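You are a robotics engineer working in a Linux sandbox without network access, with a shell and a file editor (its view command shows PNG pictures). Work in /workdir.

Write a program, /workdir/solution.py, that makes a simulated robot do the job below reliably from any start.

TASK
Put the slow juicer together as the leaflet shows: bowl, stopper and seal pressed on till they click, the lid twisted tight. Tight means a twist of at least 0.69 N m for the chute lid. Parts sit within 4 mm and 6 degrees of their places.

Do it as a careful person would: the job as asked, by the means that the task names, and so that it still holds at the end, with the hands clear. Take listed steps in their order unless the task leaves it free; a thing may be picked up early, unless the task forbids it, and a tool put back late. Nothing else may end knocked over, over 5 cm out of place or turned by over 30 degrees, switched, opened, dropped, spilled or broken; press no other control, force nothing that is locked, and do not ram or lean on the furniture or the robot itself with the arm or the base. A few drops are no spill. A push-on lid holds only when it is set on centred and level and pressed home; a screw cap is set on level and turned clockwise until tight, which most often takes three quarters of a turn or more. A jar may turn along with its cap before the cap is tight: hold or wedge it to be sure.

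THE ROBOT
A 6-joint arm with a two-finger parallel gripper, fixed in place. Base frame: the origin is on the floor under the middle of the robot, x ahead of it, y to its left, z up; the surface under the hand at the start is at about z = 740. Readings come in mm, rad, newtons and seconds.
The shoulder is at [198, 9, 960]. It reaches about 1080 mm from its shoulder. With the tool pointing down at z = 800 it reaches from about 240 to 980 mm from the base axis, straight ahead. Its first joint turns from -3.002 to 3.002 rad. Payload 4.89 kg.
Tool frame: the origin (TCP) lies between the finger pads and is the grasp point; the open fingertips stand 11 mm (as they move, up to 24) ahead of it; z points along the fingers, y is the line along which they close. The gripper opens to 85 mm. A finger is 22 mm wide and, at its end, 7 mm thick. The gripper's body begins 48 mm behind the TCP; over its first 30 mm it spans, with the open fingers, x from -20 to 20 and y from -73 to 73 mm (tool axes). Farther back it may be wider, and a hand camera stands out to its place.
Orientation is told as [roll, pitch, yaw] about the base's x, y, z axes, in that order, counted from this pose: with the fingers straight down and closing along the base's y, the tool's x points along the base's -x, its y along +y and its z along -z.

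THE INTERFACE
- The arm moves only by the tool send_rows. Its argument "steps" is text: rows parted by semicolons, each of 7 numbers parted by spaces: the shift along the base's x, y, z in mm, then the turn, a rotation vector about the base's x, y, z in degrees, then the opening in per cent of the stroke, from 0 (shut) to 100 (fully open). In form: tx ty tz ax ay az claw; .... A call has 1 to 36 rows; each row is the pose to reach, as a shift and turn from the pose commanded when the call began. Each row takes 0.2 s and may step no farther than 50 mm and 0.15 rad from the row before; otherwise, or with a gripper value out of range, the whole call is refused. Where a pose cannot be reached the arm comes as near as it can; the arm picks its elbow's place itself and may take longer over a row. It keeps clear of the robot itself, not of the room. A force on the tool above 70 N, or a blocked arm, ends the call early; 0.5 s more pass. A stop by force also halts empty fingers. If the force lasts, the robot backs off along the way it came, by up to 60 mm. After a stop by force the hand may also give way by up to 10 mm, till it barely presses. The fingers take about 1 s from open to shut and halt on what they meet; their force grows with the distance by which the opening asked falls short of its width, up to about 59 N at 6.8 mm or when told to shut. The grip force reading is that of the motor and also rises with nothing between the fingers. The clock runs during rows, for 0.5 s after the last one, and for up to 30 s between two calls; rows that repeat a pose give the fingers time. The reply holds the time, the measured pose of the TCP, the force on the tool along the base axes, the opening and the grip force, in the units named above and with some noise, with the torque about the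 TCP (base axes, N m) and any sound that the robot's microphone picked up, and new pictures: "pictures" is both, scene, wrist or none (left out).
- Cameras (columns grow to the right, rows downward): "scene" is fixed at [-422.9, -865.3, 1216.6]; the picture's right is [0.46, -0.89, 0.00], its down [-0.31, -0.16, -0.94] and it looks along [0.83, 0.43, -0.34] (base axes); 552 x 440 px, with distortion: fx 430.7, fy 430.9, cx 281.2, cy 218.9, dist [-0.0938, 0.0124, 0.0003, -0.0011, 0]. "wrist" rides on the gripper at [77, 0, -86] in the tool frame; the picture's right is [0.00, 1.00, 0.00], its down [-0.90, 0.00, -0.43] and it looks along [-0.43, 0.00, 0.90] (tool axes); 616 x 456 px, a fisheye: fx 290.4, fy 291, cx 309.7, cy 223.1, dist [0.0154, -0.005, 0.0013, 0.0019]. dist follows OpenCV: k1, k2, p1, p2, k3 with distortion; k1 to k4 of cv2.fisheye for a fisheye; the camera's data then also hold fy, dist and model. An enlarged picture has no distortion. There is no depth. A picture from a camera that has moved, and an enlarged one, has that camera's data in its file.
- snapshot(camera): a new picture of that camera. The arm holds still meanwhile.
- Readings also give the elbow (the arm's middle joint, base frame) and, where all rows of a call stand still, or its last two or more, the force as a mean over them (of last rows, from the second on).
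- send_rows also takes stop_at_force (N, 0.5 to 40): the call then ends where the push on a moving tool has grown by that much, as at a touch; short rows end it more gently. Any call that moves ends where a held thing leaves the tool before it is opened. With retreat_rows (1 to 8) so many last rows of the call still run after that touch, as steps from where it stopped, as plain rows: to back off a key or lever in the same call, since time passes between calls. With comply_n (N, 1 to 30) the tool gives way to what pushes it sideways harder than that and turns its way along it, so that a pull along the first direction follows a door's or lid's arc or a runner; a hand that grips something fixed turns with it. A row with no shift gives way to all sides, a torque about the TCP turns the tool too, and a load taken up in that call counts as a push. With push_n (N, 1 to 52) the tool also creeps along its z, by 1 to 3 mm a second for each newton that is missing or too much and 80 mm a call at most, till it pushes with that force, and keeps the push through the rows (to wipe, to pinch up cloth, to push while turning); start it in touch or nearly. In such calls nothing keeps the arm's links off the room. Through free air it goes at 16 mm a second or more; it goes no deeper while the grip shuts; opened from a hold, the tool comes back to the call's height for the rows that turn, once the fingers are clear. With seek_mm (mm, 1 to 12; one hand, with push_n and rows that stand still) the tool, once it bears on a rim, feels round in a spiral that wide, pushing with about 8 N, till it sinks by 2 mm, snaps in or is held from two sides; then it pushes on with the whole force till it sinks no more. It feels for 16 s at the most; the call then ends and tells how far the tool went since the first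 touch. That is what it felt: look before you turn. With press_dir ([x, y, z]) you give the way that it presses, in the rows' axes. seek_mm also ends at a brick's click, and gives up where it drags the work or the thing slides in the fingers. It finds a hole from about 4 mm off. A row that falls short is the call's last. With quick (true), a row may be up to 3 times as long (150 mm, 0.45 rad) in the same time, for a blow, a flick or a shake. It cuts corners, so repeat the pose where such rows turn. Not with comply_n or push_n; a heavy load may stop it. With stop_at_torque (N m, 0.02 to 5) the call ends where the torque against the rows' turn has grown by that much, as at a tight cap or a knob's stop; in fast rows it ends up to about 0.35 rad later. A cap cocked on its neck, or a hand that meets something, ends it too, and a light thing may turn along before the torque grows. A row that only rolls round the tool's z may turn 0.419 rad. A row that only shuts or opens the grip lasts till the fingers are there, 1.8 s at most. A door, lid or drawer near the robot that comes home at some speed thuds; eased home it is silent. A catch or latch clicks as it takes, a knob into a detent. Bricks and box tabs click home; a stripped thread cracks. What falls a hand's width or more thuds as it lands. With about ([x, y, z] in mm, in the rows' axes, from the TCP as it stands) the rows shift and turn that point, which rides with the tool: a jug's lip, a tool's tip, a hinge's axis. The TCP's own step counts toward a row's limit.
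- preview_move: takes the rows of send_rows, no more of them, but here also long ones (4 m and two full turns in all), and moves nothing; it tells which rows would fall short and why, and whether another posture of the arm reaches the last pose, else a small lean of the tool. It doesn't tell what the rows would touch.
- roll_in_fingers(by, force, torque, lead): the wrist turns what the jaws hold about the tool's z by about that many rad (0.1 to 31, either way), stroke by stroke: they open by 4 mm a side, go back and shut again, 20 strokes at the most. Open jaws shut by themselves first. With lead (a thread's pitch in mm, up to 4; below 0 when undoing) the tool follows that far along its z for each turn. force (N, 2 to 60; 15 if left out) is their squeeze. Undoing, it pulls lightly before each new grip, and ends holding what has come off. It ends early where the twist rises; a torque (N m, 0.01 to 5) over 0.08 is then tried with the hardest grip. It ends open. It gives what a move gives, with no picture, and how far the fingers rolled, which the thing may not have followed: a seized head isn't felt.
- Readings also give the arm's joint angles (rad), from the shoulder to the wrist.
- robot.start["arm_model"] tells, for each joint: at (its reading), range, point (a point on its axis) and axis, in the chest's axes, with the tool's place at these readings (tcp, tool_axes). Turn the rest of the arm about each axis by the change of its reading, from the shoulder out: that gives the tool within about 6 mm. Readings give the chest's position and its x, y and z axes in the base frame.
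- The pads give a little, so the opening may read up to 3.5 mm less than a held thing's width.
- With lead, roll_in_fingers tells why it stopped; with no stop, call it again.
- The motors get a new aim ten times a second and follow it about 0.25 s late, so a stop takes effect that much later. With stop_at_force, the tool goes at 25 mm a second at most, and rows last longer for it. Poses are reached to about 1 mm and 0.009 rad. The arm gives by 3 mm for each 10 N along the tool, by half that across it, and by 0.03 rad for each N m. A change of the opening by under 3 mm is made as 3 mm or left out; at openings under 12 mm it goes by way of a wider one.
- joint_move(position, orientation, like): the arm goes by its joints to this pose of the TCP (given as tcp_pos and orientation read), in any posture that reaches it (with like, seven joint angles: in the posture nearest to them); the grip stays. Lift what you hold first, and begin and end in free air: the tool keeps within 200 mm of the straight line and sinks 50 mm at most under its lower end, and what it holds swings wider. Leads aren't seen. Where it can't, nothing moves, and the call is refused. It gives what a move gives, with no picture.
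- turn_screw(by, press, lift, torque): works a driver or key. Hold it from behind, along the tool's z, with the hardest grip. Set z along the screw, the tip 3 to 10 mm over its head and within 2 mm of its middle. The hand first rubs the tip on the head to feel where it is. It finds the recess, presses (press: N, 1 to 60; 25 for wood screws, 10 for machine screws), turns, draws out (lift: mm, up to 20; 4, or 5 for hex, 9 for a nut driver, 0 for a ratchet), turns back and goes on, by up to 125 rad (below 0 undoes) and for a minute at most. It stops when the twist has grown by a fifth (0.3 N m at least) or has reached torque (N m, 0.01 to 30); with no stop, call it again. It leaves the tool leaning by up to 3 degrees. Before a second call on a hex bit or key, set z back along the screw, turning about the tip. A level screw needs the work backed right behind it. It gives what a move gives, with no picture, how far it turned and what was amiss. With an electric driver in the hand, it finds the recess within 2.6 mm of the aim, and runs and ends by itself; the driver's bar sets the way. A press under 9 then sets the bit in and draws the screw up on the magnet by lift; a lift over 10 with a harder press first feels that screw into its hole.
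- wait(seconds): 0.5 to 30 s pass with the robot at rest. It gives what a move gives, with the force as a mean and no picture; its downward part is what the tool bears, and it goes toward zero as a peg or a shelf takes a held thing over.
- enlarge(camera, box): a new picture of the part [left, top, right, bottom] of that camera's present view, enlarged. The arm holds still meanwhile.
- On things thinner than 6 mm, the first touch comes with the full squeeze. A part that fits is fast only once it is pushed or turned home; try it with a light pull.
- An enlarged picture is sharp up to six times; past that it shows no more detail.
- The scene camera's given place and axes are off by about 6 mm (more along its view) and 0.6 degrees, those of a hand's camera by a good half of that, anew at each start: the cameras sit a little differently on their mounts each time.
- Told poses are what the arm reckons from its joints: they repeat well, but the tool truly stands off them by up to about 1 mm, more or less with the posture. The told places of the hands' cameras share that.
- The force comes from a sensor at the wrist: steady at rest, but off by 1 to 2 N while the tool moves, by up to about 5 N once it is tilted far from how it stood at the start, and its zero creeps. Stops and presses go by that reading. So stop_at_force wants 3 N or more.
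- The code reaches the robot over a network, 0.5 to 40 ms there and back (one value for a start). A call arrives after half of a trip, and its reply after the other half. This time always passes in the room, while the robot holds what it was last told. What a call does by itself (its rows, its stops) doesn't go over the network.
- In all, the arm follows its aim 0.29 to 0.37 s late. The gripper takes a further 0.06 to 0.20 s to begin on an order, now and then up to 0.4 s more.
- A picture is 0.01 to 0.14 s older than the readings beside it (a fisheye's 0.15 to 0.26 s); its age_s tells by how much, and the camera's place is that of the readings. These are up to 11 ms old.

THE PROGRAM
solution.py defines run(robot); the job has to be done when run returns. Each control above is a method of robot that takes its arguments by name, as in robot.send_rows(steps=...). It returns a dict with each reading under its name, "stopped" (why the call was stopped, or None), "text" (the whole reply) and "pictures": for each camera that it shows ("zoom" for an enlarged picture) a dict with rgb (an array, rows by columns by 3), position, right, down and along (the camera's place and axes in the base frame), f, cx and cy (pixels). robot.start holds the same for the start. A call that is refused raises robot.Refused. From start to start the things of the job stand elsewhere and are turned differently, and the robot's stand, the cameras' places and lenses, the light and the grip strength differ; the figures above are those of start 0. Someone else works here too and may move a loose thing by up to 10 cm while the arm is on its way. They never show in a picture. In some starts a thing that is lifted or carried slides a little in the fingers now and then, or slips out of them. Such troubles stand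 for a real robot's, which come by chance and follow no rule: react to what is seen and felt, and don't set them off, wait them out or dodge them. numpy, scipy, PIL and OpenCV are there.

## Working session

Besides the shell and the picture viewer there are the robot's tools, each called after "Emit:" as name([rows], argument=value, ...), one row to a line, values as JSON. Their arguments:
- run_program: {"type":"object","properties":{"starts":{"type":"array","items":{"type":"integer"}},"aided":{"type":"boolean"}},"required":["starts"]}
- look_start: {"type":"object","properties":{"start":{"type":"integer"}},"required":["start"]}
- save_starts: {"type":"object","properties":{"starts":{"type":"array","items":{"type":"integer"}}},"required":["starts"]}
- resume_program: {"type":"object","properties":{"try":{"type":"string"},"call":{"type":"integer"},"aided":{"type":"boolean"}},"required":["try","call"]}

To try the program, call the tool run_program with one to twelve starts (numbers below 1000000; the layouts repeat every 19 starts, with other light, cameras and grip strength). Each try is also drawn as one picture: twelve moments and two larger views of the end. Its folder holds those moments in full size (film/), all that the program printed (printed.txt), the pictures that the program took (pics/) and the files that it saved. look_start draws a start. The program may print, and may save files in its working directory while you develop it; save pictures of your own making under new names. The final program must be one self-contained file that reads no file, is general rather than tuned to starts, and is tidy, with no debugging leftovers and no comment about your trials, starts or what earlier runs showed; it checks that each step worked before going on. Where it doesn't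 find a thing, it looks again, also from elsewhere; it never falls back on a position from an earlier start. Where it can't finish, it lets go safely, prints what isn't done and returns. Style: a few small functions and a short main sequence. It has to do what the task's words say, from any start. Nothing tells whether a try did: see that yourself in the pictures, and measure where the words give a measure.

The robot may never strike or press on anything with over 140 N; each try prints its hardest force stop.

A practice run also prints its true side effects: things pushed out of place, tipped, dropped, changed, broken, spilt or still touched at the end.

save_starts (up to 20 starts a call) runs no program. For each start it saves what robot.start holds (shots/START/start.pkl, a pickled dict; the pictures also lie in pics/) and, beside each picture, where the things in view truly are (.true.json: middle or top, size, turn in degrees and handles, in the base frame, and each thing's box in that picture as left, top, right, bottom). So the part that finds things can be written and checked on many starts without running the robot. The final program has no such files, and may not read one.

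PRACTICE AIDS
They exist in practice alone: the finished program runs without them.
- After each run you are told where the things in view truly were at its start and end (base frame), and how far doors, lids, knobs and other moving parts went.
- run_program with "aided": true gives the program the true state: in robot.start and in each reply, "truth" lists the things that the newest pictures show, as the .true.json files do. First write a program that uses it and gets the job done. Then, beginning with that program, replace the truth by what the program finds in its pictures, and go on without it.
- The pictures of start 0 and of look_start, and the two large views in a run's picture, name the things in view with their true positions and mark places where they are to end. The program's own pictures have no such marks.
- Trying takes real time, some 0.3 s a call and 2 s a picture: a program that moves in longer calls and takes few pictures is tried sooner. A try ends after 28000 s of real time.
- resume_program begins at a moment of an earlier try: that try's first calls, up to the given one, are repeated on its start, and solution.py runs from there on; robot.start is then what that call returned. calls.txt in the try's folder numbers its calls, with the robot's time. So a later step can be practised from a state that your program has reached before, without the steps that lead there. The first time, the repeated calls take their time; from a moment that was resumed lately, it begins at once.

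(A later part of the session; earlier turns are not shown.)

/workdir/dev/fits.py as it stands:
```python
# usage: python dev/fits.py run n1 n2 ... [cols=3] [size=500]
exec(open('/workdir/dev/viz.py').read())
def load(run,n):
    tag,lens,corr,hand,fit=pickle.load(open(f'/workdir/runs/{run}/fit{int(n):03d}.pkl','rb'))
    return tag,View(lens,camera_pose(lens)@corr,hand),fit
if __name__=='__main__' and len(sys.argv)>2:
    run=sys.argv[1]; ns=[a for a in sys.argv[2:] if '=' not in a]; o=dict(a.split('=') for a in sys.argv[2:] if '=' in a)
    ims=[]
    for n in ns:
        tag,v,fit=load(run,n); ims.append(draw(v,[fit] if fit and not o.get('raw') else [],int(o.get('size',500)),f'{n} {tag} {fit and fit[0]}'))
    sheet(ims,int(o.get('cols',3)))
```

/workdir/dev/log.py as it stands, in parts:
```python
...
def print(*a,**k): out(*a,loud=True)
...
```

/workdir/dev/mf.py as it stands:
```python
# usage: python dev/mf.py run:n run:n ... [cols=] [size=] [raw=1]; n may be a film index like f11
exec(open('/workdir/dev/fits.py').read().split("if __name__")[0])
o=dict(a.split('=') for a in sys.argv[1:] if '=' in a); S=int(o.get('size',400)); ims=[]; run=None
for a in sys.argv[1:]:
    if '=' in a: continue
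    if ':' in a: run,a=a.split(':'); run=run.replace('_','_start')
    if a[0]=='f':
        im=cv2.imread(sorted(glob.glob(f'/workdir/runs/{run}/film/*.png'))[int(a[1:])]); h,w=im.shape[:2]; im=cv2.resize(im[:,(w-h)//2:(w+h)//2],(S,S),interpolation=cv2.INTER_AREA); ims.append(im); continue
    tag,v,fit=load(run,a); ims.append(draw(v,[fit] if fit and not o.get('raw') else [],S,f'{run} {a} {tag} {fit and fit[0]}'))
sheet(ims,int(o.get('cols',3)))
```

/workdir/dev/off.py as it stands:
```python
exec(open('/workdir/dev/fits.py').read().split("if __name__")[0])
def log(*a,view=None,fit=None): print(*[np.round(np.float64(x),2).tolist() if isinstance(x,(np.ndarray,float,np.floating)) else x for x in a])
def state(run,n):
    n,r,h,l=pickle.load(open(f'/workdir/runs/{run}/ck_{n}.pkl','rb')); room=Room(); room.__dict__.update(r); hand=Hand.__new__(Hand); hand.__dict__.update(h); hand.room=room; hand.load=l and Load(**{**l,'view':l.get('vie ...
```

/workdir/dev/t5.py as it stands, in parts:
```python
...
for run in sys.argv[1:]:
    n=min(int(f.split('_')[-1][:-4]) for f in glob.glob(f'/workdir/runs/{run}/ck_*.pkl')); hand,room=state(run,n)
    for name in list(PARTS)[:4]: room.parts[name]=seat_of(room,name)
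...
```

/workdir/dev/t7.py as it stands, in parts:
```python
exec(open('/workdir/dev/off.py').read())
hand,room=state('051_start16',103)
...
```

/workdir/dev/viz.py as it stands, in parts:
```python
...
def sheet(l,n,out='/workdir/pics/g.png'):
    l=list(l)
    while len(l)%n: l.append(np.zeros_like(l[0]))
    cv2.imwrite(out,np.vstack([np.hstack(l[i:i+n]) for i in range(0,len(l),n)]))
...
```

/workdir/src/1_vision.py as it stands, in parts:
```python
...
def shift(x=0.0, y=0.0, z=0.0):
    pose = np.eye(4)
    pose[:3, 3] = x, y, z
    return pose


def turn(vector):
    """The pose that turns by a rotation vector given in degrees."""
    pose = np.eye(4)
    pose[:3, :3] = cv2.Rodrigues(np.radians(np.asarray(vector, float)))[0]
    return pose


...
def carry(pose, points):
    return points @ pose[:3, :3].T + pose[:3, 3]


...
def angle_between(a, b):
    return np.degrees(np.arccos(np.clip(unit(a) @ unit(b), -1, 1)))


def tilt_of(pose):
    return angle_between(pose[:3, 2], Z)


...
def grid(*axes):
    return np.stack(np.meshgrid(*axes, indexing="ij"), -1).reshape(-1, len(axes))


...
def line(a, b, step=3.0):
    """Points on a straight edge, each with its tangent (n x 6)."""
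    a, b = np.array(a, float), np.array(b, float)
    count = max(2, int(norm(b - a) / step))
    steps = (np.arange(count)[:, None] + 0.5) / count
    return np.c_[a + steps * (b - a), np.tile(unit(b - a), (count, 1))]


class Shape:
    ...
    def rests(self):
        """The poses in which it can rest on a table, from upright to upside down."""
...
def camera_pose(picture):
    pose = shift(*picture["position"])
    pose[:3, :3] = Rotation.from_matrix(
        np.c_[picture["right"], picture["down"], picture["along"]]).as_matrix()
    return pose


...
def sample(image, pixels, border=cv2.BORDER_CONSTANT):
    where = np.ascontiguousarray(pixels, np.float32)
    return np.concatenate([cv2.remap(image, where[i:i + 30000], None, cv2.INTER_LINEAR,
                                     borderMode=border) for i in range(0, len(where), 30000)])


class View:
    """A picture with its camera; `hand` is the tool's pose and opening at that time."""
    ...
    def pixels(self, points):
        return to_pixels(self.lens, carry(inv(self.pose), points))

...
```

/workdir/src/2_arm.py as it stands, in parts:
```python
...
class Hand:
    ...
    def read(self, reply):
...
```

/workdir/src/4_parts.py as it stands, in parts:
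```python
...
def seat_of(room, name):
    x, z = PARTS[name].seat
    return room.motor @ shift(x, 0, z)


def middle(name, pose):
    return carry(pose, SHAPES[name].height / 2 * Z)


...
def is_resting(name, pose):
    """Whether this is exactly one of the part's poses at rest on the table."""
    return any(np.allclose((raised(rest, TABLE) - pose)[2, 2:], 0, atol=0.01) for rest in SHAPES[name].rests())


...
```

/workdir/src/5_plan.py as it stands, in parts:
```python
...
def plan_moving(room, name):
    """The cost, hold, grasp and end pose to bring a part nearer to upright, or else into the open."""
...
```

View /workdir/pics/g.png

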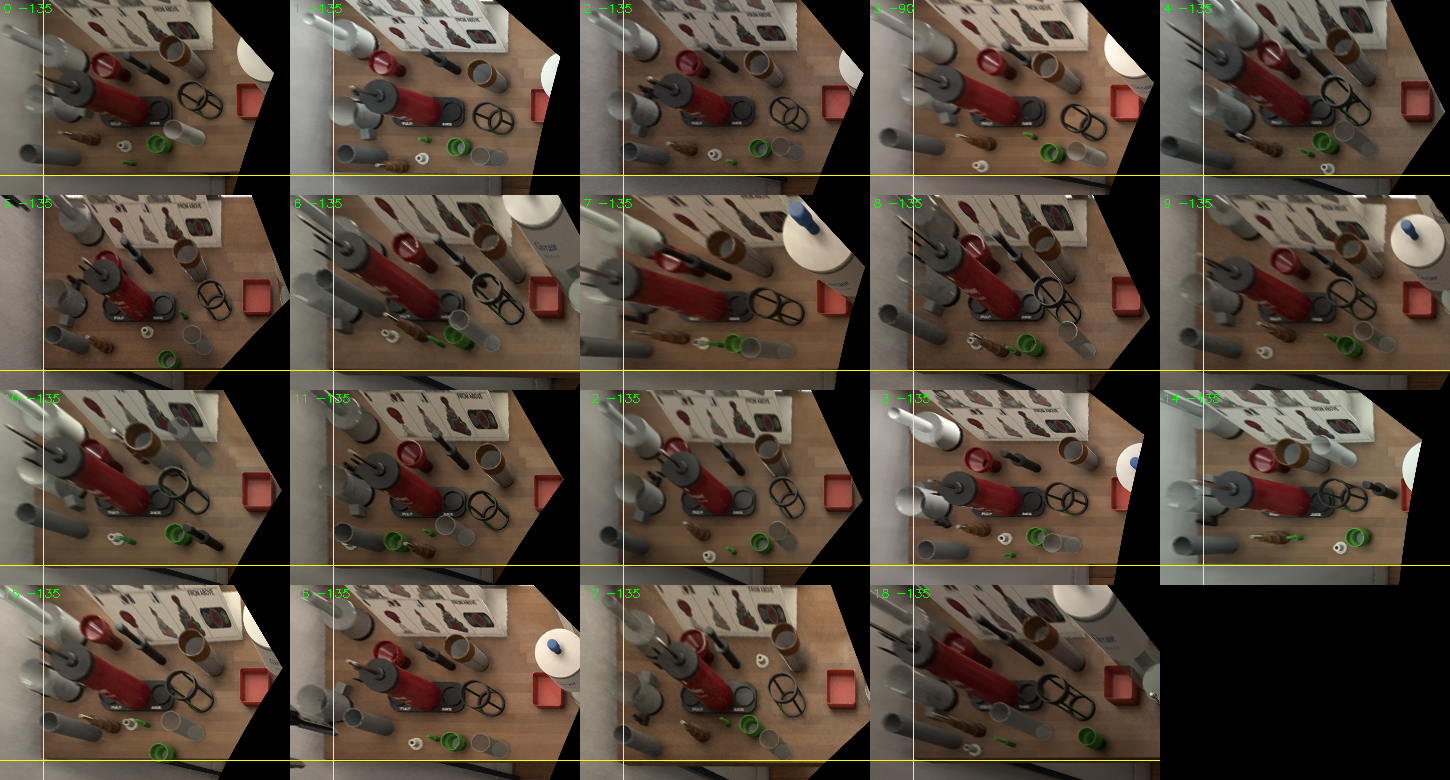

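```bash
cd /workdir && ls runs/051_start16/pics | head -30 | tr '\n' ' '; cat > dev/t8.py <<'E'
exec(open('/workdir/dev/off.py').read())
ims=[]
for run in sys.argv[1:]:
    n=min(int(f.split('_')[-1][:-4]) for f in glob.glob(f'/workdir/runs/{run}/ck_*.pkl')); hand,room=state(run,n)
    fs=sorted(glob.glob(f'runs/{run}/pics/*zoom*.json'))[7:13]
    f=fs[4]; d=json.load(open(f)); d['rgb']=cv2.imread(f[:-5]+'.png')[:,:,::-1]
    v=View(d,camera_pose(d)@hand.correction)
    g=grid(np.arange(60,-300,-1.5),np.arange(-480,-300,1.5)); pts=carry(room.motor,np.c_[g[:,1],g[:,0],0*g[:,0]])
    im=sample(d['rgb'],v.pixels(pts).reshape(240,120,2))[:,:,::-1].copy()
    for x in (-420,-400): cv2.line(im,(int((480+x)/1.5),0),(int((480+x)/1.5),30),(0,255,255))
    cv2.line(im,(80,int(310/1.5)),(120,int(310/1.5)),(0,255,255)); cv2.putText(im,run[4:],(3,232),0,.4,(0,255,0)); ims.append(im)
sheet(ims,len(ims))
E
python dev/t8.py 051_start{0,1,10,11,13,14,16} 050_start{5,7,8}
```

```text
000_scene.json 000_scene.png 000_wrist.json 000_wrist.png 002_zoom.json 002_zoom.png 005_zoom.json 005_zoom.png 007_zoom.json 007_zoom.png 010_zoom.json 010_zoom.png 012_zoom.json 012_zoom.png 015_zoom.json 015_zoom.png 020_zoom.json 020_zoom.png 023_zoom.json 023_zoom.png 025_zoom.json 025_zoom.png 027_zoom.json 027_zoom.png 030_zoom.json 030_zoom.png 032_zoom.json 032_zoom.png 035_zoom.json 035_zoom.png 
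```

View /workdir/pics/g.png

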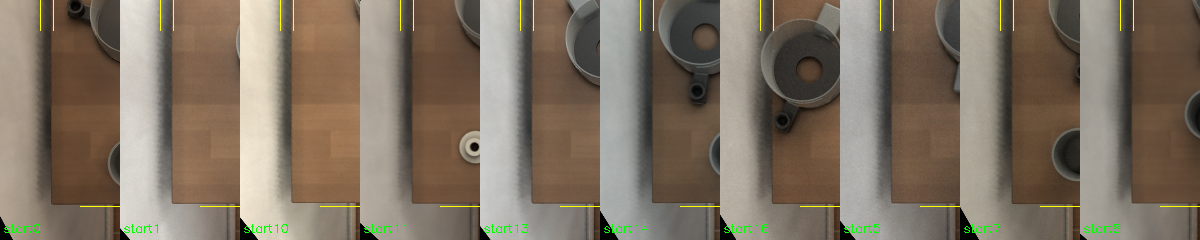

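```bash
cd /workdir && F='look#\|survey\| motor\| held \|checkpoint\|push '; grep -v "$F" runs/051_start14/log.txt | grep -A14 -m1 "DROP lid" | cut -c1-170; echo;  grep -v "$F" runs/051_start19/log.txt | grep -A24 -m1 "DROP sieve" | cut -c1-170; echo; grep -v "$F" runs/051_start20/log.txt | grep -A22 -m1 "DROP hopper" | cut -c1-170; grep -B6 "met something" runs/051_start19/log.txt | cut -c1-150
```

```text
 368  767.8 DROP lid [-60, 70, 235]
 370  770.6 lid: -
 373  778.8 tight 25.63 200 [571.9, -405.0, 940.1] [510.76, -615.24, 940.72]
 376  793.9 look lid table_fits [0.05, 0.05, 0.05, 0.05] [-34.34, -3.98, -97.76] [534.14, -496.81, 799.95] 90.35 #106
 376  793.9 look lid tumbled_fits [0.07, 0.07, 0.07, 0.07] [13.77, 20.45, -62.32] [517.29, -548.52, 835.48] 90.23 #108
 378  829.6 wide lid 0.27 [440.95, -517.34, 788.5] 0.0 #110
 378  829.6 wide lid 0.26 [700.35, -639.75, 785.09] 124.62 #111
 380  843.6 wide lid 0.13 [367.78, -564.28, 788.5] 180.0 #112
 380  843.6 wide lid 0.1 [229.58, -770.85, 785.09] 124.62 #113
 382  856.4 wide lid 0.32 [508.36, -842.96, 785.09] 124.62 #114
 386  871.8 look lid table_fits [0.11, 0.11, 0.11, 0.11] [203.99, 235.72, -85.35] [471.75, -855.99, 785.09] 124.62 #115
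 386  871.8 look lid tumbled_fits [0.18, 0.18, 0.17, 0.16] [169.1, 233.93, -158.54] [542.84, -830.86, 748.24] 79.57 #117
 386  871.8 wide lid 0.27 [523.76, -935.2, 799.95] 90.35 #119
 388  905.3 wide lid 0.43 [749.99, -775.55, 799.95] 90.35 #120
 392  919.5 look lid tumbled_fits [0.36, 0.34, 0.34, 0.31] [-83.0, 351.11, -160.65] [800.37, -724.0, 768.76] 49.64 #121

 132  356.5 DROP sieve [104, -57, 115]
 134  359.0 sieve: -
 139  367.6 look sieve seat_fits [0.1, 0.09, 0.07, 0.05] [0.04, 0.92, -1.83] [325.43, -581.76, 817.17] 0.95 #41
 139  367.6 look sieve tumbled_fits [0.34, 0.34, 0.33, 0.32] [0.47, 1.0, -30.83] [324.17, -579.8, 760.41] 169.28 #43
 143  404.2 look sieve table_fits [0.3, 0.3, 0.28, 0.27] [1.05, -4.34, -37.0] [321.22, -578.73, 754.0] 180.0 #45
 143  404.2 look sieve tumbled_fits [0.32, 0.32, 0.32, 0.31] [-1.01, -8.83, -42.9] [322.76, -577.98, 749.05] 158.75 #47
 145  436.3 wide sieve 0.9 [250.99, -449.01, 754.0] 180.0 #49
 149  443.8 look sieve table_fits [0.88, 0.87, 0.86, 0.85] [-42.0, -146.28, -37.0] [251.06, -448.05, 754.0] 180.0 #50
 149  443.8 turning sieve 4.12 [20, 69.6, 0, 5] [0.01, 0.0, -80.75] [0.01, 0.0, -80.0] 180.0 180.0 [-31.64, -26.48, 0.0]
 151  451.8 see sieve 0.85 [-0.34, 0.16, 0.0] 0.0 #52
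 155  458.4 see sieve 0.71 [-0.08, 0.42, 0.0] 1.31 #53
 158  461.5 gripped sieve 0.74 [-0.49, -0.64, 0.0] [0.0, 0.0, 0.0] 69.6 24.2 #54
 160  463.3 gauge sieve 0.74 0.74 0.74 [0.0, 0.0, 0.0] [0.0, 0.0, -0.0] 69.6 #55
 162  465.1 gauge sieve 0.74 0.74 0.74 [-0.0, 0.0, 0.0] [0.0, -0.0, -0.0] 69.6 #56
 164  468.2 lowered [0.06, -0.18, 0.4] [0.6, 0.2, 1.0] True
 170  477.9 look sieve table_fits [0.89, 0.89, 0.87, 0.86] [-0.61, -149.21, -37.0] [219.77, -475.3, 754.0] 180.0 #57
 170  477.9 turning sieve 4.24 [20, 69.6, 0, 5] [0.01, 0.0, -80.0] [0.01, 0.0, -80.0] 180.0 180.0 [-42.55, -126.6, 0.0]
 172  486.6 see sieve 0.83 [-0.54, 0.28, 0.0] 0.99 #59
 178  495.3 see sieve 0.72 [0.19, 0.07, 0.0] 2.15 #60
 181  499.0 gripped sieve 0.76 [-0.43, -0.12, 0.0] [0.0, 0.0, 0.0] 70.0 24.8 #61
 183  500.9 gauge sieve 0.76 0.76 0.75 [0.0, -0.0, 0.0] [-0.0, -0.0, -0.0] 70.0 #62
 185  503.9 gauge sieve 0.76 0.76 0.74 [0.0, 0.0, 0.0] [-0.0, -0.0, -0.0] 70.0 #63
 187  507.1 lowered [-0.09, -0.16, 0.2] [0.1, -1.0, 0.7] True
 193  517.0 look sieve table_fits [0.9, 0.9, 0.89, 0.88] [119.24, -89.03, -37.0] [177.8, -602.67, 754.0] 180.0 #64
 193  517.0 turning sieve 4.28 [20, 69.6, 0, 5] [0.01, -0.0, -100.0] [0.01, -0.0, -100.0] 180.0 180.0 [-42.99, -13.44, 0.0]

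 543 1165.0 DROP hopper [-57, 73, 295]
 545 1167.4 hopper: -
 546 1170.5 tight 23.04 497 [660.9, -420.1, 1139.0] [697.2, -432.51, 918.49]
 550 1184.8 look hopper table_fits [0.43, 0.41, 0.41, 0.38] [-24.62, 67.2, -219.43] [588.22, -454.88, 773.75] 61.83 #151
 550 1184.8 turning hopper inf None
 550 1184.8 hopper: there is no room to take the hopper
 555 1205.7 look hopper seat_fits [0.05, 0.04, 0.03] [-0.06, 0.11, -0.7] [537.12, -438.1, 1004.09] 0.94 #153
 555 1205.7 look hopper tumbled_fits [0.1, 0.09, 0.08, 0.08] [-3.53, -1.39, 13.96] [537.16, -444.61, 977.05] 153.61 #155
 557 1239.8 wide hopper 0.92 [725.97, -437.64, 762.0] 180.0 #157
 561 1250.9 look hopper table_fits [0.82, 0.81, 0.81, 0.81] [-134.32, 133.09, -198.8] [726.16, -437.55, 762.0] 180.0 #158
 561 1250.9 turning hopper 12.64 [7, 52, 0, 8] [48.5, -28.0, -120.0] [-48.5, -28.0, -60.0] 180.0 68.0 [-30.38, 200.67, 28.56]
 563 1262.0 see hopper 0.76 [-0.0, 0.32, 0.0] 0.0 #160
 566 1267.5 see hopper 0.73 [0.36, 0.47, 0.0] 0.0 #161
 569 1270.5 gripped hopper 0.72 [0.28, 0.19, 0.0] [0.0, 0.0, 0.0] 54.5 42.5 #162
 571 1272.4 gauge hopper 0.72 0.72 0.7 [0.0, -0.0, 0.0] [0.0, 0.0, -0.0] 54.0 #163
 574 1283.0 gauge hopper 0.72 0.72 0.26 [0.0, -0.0, 0.0] [0.0, 0.0, -0.0] 54.0 #164
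 574 1283.0 hopper: the hopper has shifted in the fingers
 584 1310.2 look hopper table_fits [0.83, 0.83, 0.83, 0.83] [-139.34, 130.23, -198.8] [727.68, -431.99, 762.0] 180.0 #165
 584 1310.2 turning hopper 2.02 [7, 52, 0, 8] [7.72, 9.19, -40.02] [7.72, 9.2, -40.0] 180.0 180.0 [14.46, 156.19, 0.0]
 586 1319.0 see hopper 0.78 [0.15, -0.4, 0.0] 0.0 #167
 589 1324.5 see hopper 0.68 [-0.41, 0.39, 0.0] 0.0 #168
 595 1330.6 gripped hopper 0.7 [0.05, 0.35, 0.0] [-0.0, -0.0, 0.0] 55.2 46.4 #169
 597 1332.5 gauge hopper 0.7 0.7 0.71 [-0.0, -0.0, 0.0] [0.0, -0.0, 0.0] 55.2 #170
  27   58.6 survey lid 0.6 [718.17, -476.27, 788.5]
  27   58.6 survey auger 0.57 [451.97, -304.2, 769.6]
  27   58.6 [ 396.2524016  -509.57334276  740.        ] -134.89628952301243 []
  27   58.6 == checkpoint survey 27
  27   58.6 plan cup 12.03 [-0.0, -0.0, -44.92] [-0.0, 0.0, -134.9]
  29   92.1 see cup 0.86 [0.15, 0.3, 0.0] 0.01 #1
  31   96.7 cup: the fingers met something at the cup
```

```bash
cd /workdir && grep -v "look#\| held \|checkpoint" runs/051_start14/log.txt | tail -22 | head -12| cut -c1-170;  grep -v "look#\| held \|checkpoint" runs/051_start19/log.txt | grep -A8 "met something" | cut -c1-150; python dev/mf.py 051_14:f11 106 120 121 051_20:151 164 163 051_19:1 size=350 cols=4
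```

```text
 453 1177.2 lid: the lid is not where it was
 454 1180.5 tight 12.24 529 [761.5, -355.0, 811.4] [784.89, -383.1, 931.8]
 458 1192.7 look lid table_fits [0.55, 0.55, 0.55, 0.55] [-335.35, 187.98, -85.35] [807.96, -376.86, 785.09] 124.62 #147
 458 1192.7 turning lid 33.89 [66, 44, 0, 8] [-14.25, -45.74, -39.6] [58.89, 34.0, -60.0] 124.62 12.62 [-226.66, 124.45, 15.39]
 460 1208.4 see lid 0.41 [0.52, 0.53, 0.0] 0.02 #149
 463 1214.1 see lid 0.15 [2.77, -1.26, 0.0] 0.64 #150
 463 1214.1 lid: the lid is not where it was
 464 1217.5 tight 12.6 529 [760.2, -354.3, 811.6] [783.23, -381.91, 931.8]
 468 1229.7 look lid table_fits [0.58, 0.58, 0.58, 0.58] [-336.24, 188.63, -86.04] [809.39, -376.67, 784.08] 125.1 #151
 468 1229.7 turning lid 50.39 [66, 44, 0, 8] [-14.49, -45.64, -39.78] [58.89, 34.0, -60.0] 125.1 13.1 [-228.29, 124.6, 16.8]
 470 1245.5 see lid 0.42 [0.69, -0.48, 0.0] 0.06 #153
 478 1256.8 see lid 0.22 [0.34, -0.08, 0.0] 0.25 #154
  31   96.7 cup: the fingers met something at the cup
  36  105.8 look cup table_fits [0.11, 0.1, 0.08, 0.08] [-134.01, -202.63, 23.4] [443.78, -175.93, 773.17] 89.06 #2
  36  105.8 look cup tumbled_fits [0.38, 0.38, 0.37, 0.36] [-99.07, -193.78, 39.44] [409.8, -222.28, 756.19] 157.99 #4
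  38  134.5 wide cup 0.94 [398.84, -227.06, 775.0] 0.0 #6
  42  144.3 look cup table_fits [0.86, 0.85, 0.85, 0.84] [-101.45, -198.39, -9.2] [398.53, -226.2, 775.0] 0.0 #7
  42  144.3 plan cup 12.15 [-0.0, -0.0, -60.0] [-0.0, 0.0, -134.9]
  44  153.0 see cup 0.89 [-0.18, 0.01, 0.0] 0.01 #9
  48  159.6 see cup 0.84 [-0.26, 0.33, 0.0] 1.74 #10
  53  164.7 gripped cup 0.78 [-0.03, -0.01, 0.0] [0.0, -0.0, -0.0] 67.6 25.1 #11
```

View /workdir/pics/g.png

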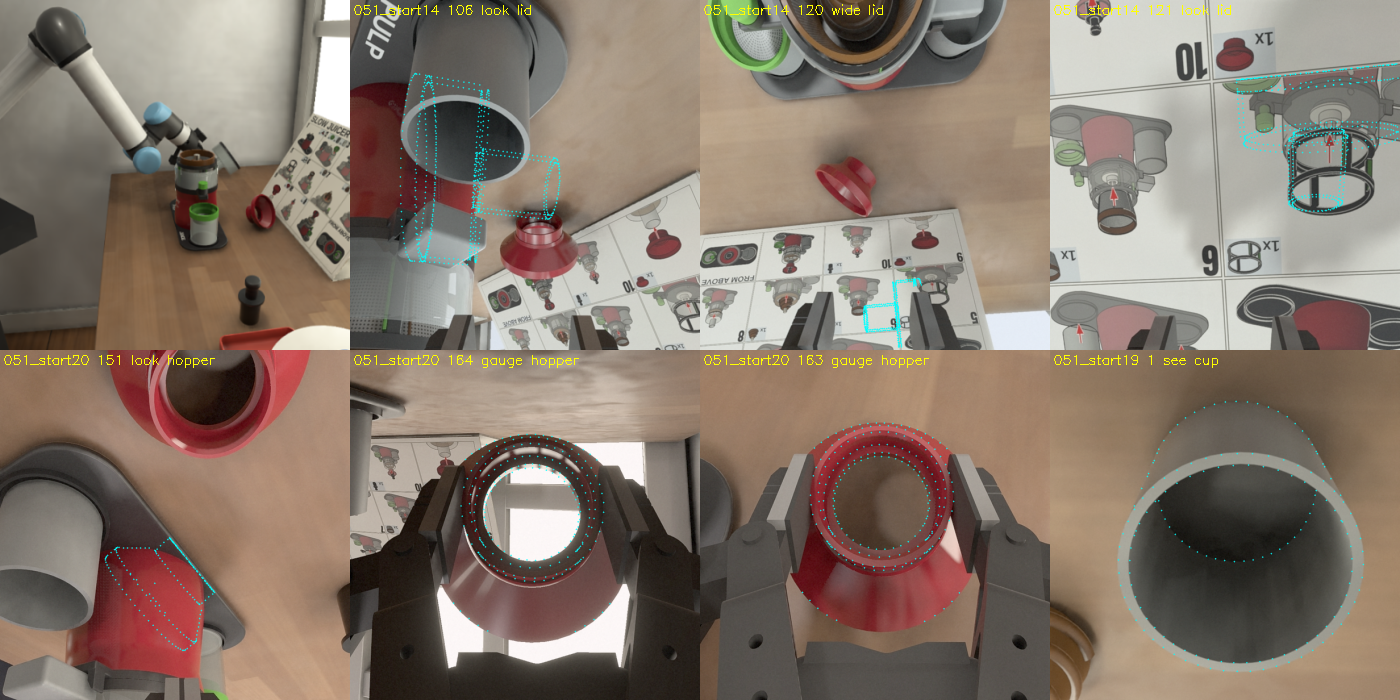

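```bash
cd /workdir && grep -h -B2 -A3 "has left the" runs/051_start{11,19}/log.txt | grep -v "checkpoint\|held \[" | cut -c1-150; cat > dev/t9.py <<'E'
exec(open('/workdir/dev/off.py').read())
run='051_start11'; n=min(int(f.split('_')[-1][:-4]) for f in glob.glob(f'/workdir/runs/{run}/ck_*.pkl'))
for name in (sys.argv[1:] or PARTS):
    for rest in SHAPES[name].rests()[1:]:
        hand,room=state(run,n)
        for o in list(PARTS)[:list(PARTS).index(name)]: room.parts[o]=seat_of(room,o)
        room.parts[name]=room.motor@shift(-230,-130)@turn(40*Z)@rest; txt=f'{name} {tilt_of(rest):.0f}:'
        for k in range(4):
            c,h,g,e=plan_moving(room,name)
            if h is None: txt+=' none'; break
            txt+=f' ->{tilt_of(e):.0f} (c{c:.0f} h{h.height} w{h.width} lean{angle_between((room.parts[name]@g)[:3,2],-Z):.0f}/{angle_between((e@g)[:3,2],-Z):.0f} d{norm((middle(name,e)-middle(name,room.parts[name]))[:2]):.0f})'
            room.parts[name]=e
            if not is_resting(name,e): txt+=' topples'; break
            if tilt_of(e)<1: break
        print(txt,flush=True)
E
python dev/t9.py
```

```text
 213  459.6 gauge stopper 0.81 0.81 0.8 [0.0, -0.0, 0.0] [-0.0, -0.0, 0.0] 20.8 #55
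 214  466.5    ! send_rows stopped in row 30: the held thing left the tool {'heard': 'thud'} [561.8, -190.8, 905.0]
 214  466.5 stopper: the stopper has left the fingers
 215  469.6 tight 24.7 513 [536.7, -183.4, 942.0] [552.51, -164.39, 850.92]
 217  477.4 tight 22.75 513 [552.8, -164.6, 850.8] [538.57, -194.32, 850.92]
--
 237  539.9 gauge stopper 0.8 0.8 0.86 [0.0, 0.0, 0.0] [0.0, -0.0, -0.0] 20.8 #66
 238  543.9    ! send_rows stopped in row 16: the held thing left the tool  [622.6, -132.8, 821.1]
 238  543.9 stopper: the stopper has left the fingers
 243  553.0 look stopper table_fits [0.33, 0.3, 0.3, 0.3] [-322.05, -89.32, -115.67] [656.36, -137.06, 750.93] 90.0 #67
 243  553.0 look# #68
--
 424  909.8 gauge lid 0.56 0.56 0.57 [0.0, 0.0, 0.0] [-0.0, -0.0, -0.0] 43.2 #123
 425  914.0    ! send_rows stopped in row 12: the held thing left the tool {'heard': 'thud'} [739.3, -379.9, 1018.7]
 425  914.0 lid: the lid has left the fingers
 430  922.9 look lid table_fits [0.08, 0.08, 0.06, 0.06] [-221.79, 145.03, -85.35] [790.9, -352.92, 785.09] 124.62 #124
 430  922.9 look# #125
--
 504 1108.3 gauge hopper 0.87 0.87 0.84 [0.0, -0.0, -0.0] [0.0, 0.0, -0.0] 3.6 #143
 505 1112.3    ! send_rows stopped in row 7: the held thing left the tool  [696.3, -458.6, 930.9]
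 505 1112.3 hopper: the hopper has left the fingers
 510 1123.0 look hopper table_fits [0.09, 0.08, 0.05, 0.05] [-19.14, 152.81, -220.27] [677.64, -466.16, 773.51] 60.05 #144
 510 1123.0 look# #145
--
 327  735.0 gripped sieve 0.77 [-0.03, -0.11, 0.0] [-0.05, -0.22, -0.39] 69.2 20.3 #105
 328  736.9    ! send_rows stopped in row 4: the held thing left the tool  [134.8, -615.6, 782.0]
 328  736.9 sieve: the sieve has left the fingers
 333  746.2 look sieve table_fits [0.91, 0.91, 0.91, 0.91] [164.07, -102.17, -37.0] [136.85, -625.16, 754.0] 180.0 #106
 333  746.2 look# #107
cup 89: ->0 (c6 h40 w66.6 lean45/45 d50)
cup 180: ->89 (c1 h40 w66.6 lean45/45 d50) ->0 (c5 h40 w66.6 lean45/45 d0)
beaker 89: ->0 (c13 h40 w66.6 lean45/45 d50)
beaker 180: ->89 (c1 h40 w66.6 lean45/45 d50) ->0 (c12 h40 w66.6 lean45/45 d0)
sieve 180: ->180 (c4 h20 w69.6 lean0/0 d50) ->180 (c4 h20 w69.6 lean0/0 d40) ->180 (c4 h20 w69.6 lean0/0 d40) ->180 (c4 h20 w69.6 lean0/0 d40)
bowl 91: ->0 (c0 h42 w3 lean45/45 d104)
bowl 180: none
stopper 90: ->90 (c8 h16.8 w21.8 lean0/0 d41) ->0 (c7 h16.8 w21.8 lean45/45 d0)
stopper 180: ->90 (c13 h16.8 w21.8 lean45/45 d41) ->0 (c7 h16.8 w21.8 lean45/45 d0)
seal 180: ->180 (c4 h1.5 w47.7 lean0/0 d41) ->180 (c4 h1.5 w47.7 lean0/0 d40) ->180 (c4 h1.5 w47.7 lean0/0 d40) ->180 (c4 h1.5 w47.7 lean0/0 d40)
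frame 90: ->0 (c2 h56 w5 lean33/57 d50)
frame 180: ->90 (c12 h3 w7.8 lean45/45 d50) ->0 (c0 h56 w5 lean45/45 d0)
basket 80: ->0 (c17 h67 w3 lean28/52 d50)
basket 180: ->80 (c0 h12 w73 lean62/38 d50) ->0 (c12 h67 w3 lean40/40 d0)
auger 110: ->110 (c3 h20 w50 lean0/0 d41) ->0 (c35 h53 w13.8 lean43/67 d0)
auger 180: ->110 (c3 h20 w50 lean35/35 d41) ->0 (c35 h53 w13.8 lean43/67 d0)
lid 90: ->0 (c2 h66 w44 lean33/57 d50)
lid 125: ->13 (c22 h66 w44 lean48/68 d60) topples
lid 180: ->125 (c13 h6 w3.4 lean28/28 d50) ->13 (c1 h66 w44 lean59/56 d11) topples
hopper 60: ->0 (c22 h40 w3 lean6/54 d50)
hopper 180: ->68 (c9 h7 w52 lean56/56 d68) topples
pusher 84: ->0 (c12 h36 w35.4 lean30/54 d41)
pusher 180: ->84 (c1 h36 w35.4 lean60/36 d112) ->0 (c0 h36 w35.4 lean42/42 d0)
```

```bash
cd /workdir && python dev/mf.py 051_14:147 149 150 051_11:67 124 144 size=400 cols=3; grep -v "look#\| held \|checkpoint" runs/051_start11/log.txt | grep -A9 "has left" | grep "look\|wide\|turning\|room" | cut -c1-170
```

```text
 219  485.8 look stopper table_fits [0.04, 0.04, 0.03, 0.03] [-218.86, -60.91, -126.6] [589.42, -229.63, 754.0] 0.0 #56
 219  485.8 look stopper tumbled_fits [0.13, 0.13, 0.11, 0.11] [-234.14, -149.8, -67.37] [535.21, -149.0, 787.26] 148.71 #58
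 221  509.5 wide stopper 0.68 [616.11, -113.0, 750.93] 90.0 #60
 225  519.4 look stopper table_fits [0.83, 0.82, 0.82, 0.82] [-315.25, -138.44, -115.67] [615.52, -112.61, 750.93] 90.0 #61
 225  519.4 turning stopper 6.85 [16.8, 21.8, 0, 8] [19.12, 40.73, -25.14] [-15.39, -42.29, -20.0] 90.0 0.0 [14.09, -35.79, 3.07]
 243  553.0 look stopper table_fits [0.33, 0.3, 0.3, 0.3] [-322.05, -89.32, -115.67] [656.36, -137.06, 750.93] 90.0 #67
 243  553.0 look stopper tumbled_fits [0.43, 0.42, 0.42, 0.41] [-349.28, -61.35, -138.68] [672.35, -135.41, 738.46] 41.18 #69
 243  553.0 turning stopper inf None
 243  553.0 stopper: there is no room to take the stopper
 248  581.5 look stopper table_fits [0.82, 0.82, 0.81, 0.76] [-350.11, -57.92, -116.51] [670.43, -138.22, 749.81] 91.15 #71
 248  581.5 turning stopper 15.18 [16.8, 21.8, 0, 8] [-1.9, -33.52, -3.25] [49.86, 28.79, -60.0] 91.15 0.0 [1.62, 3.93, 4.19]
 430  922.9 look lid table_fits [0.08, 0.08, 0.06, 0.06] [-221.79, 145.03, -85.35] [790.9, -352.92, 785.09] 124.62 #124
 430  922.9 look lid tumbled_fits [0.2, 0.17, 0.15, 0.15] [-220.55, 178.09, -122.16] [797.99, -333.33, 819.13] 26.79 #126
 432  958.4 wide lid 0.63 [828.58, -341.81, 788.5] 0.0 #128
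 436  974.6 look lid table_fits [0.6, 0.6, 0.6, 0.6] [-224.4, 187.0, -158.0] [828.42, -341.32, 788.5] 0.0 #129
 510 1123.0 look hopper table_fits [0.09, 0.08, 0.05, 0.05] [-19.14, 152.81, -220.27] [677.64, -466.16, 773.51] 60.05 #144
 510 1123.0 look hopper tumbled_fits [0.2, 0.18, 0.18, 0.17] [-59.14, 163.44, -190.41] [701.2, -454.44, 808.92] 41.28 #146
 512 1156.1 wide hopper 0.94 [729.8, -458.77, 762.0] 0.0 #148
 516 1166.8 look hopper table_fits [0.93, 0.93, 0.92, 0.92] [-72.1, 200.34, -242.8] [730.07, -458.36, 762.0] 0.0 #149
```

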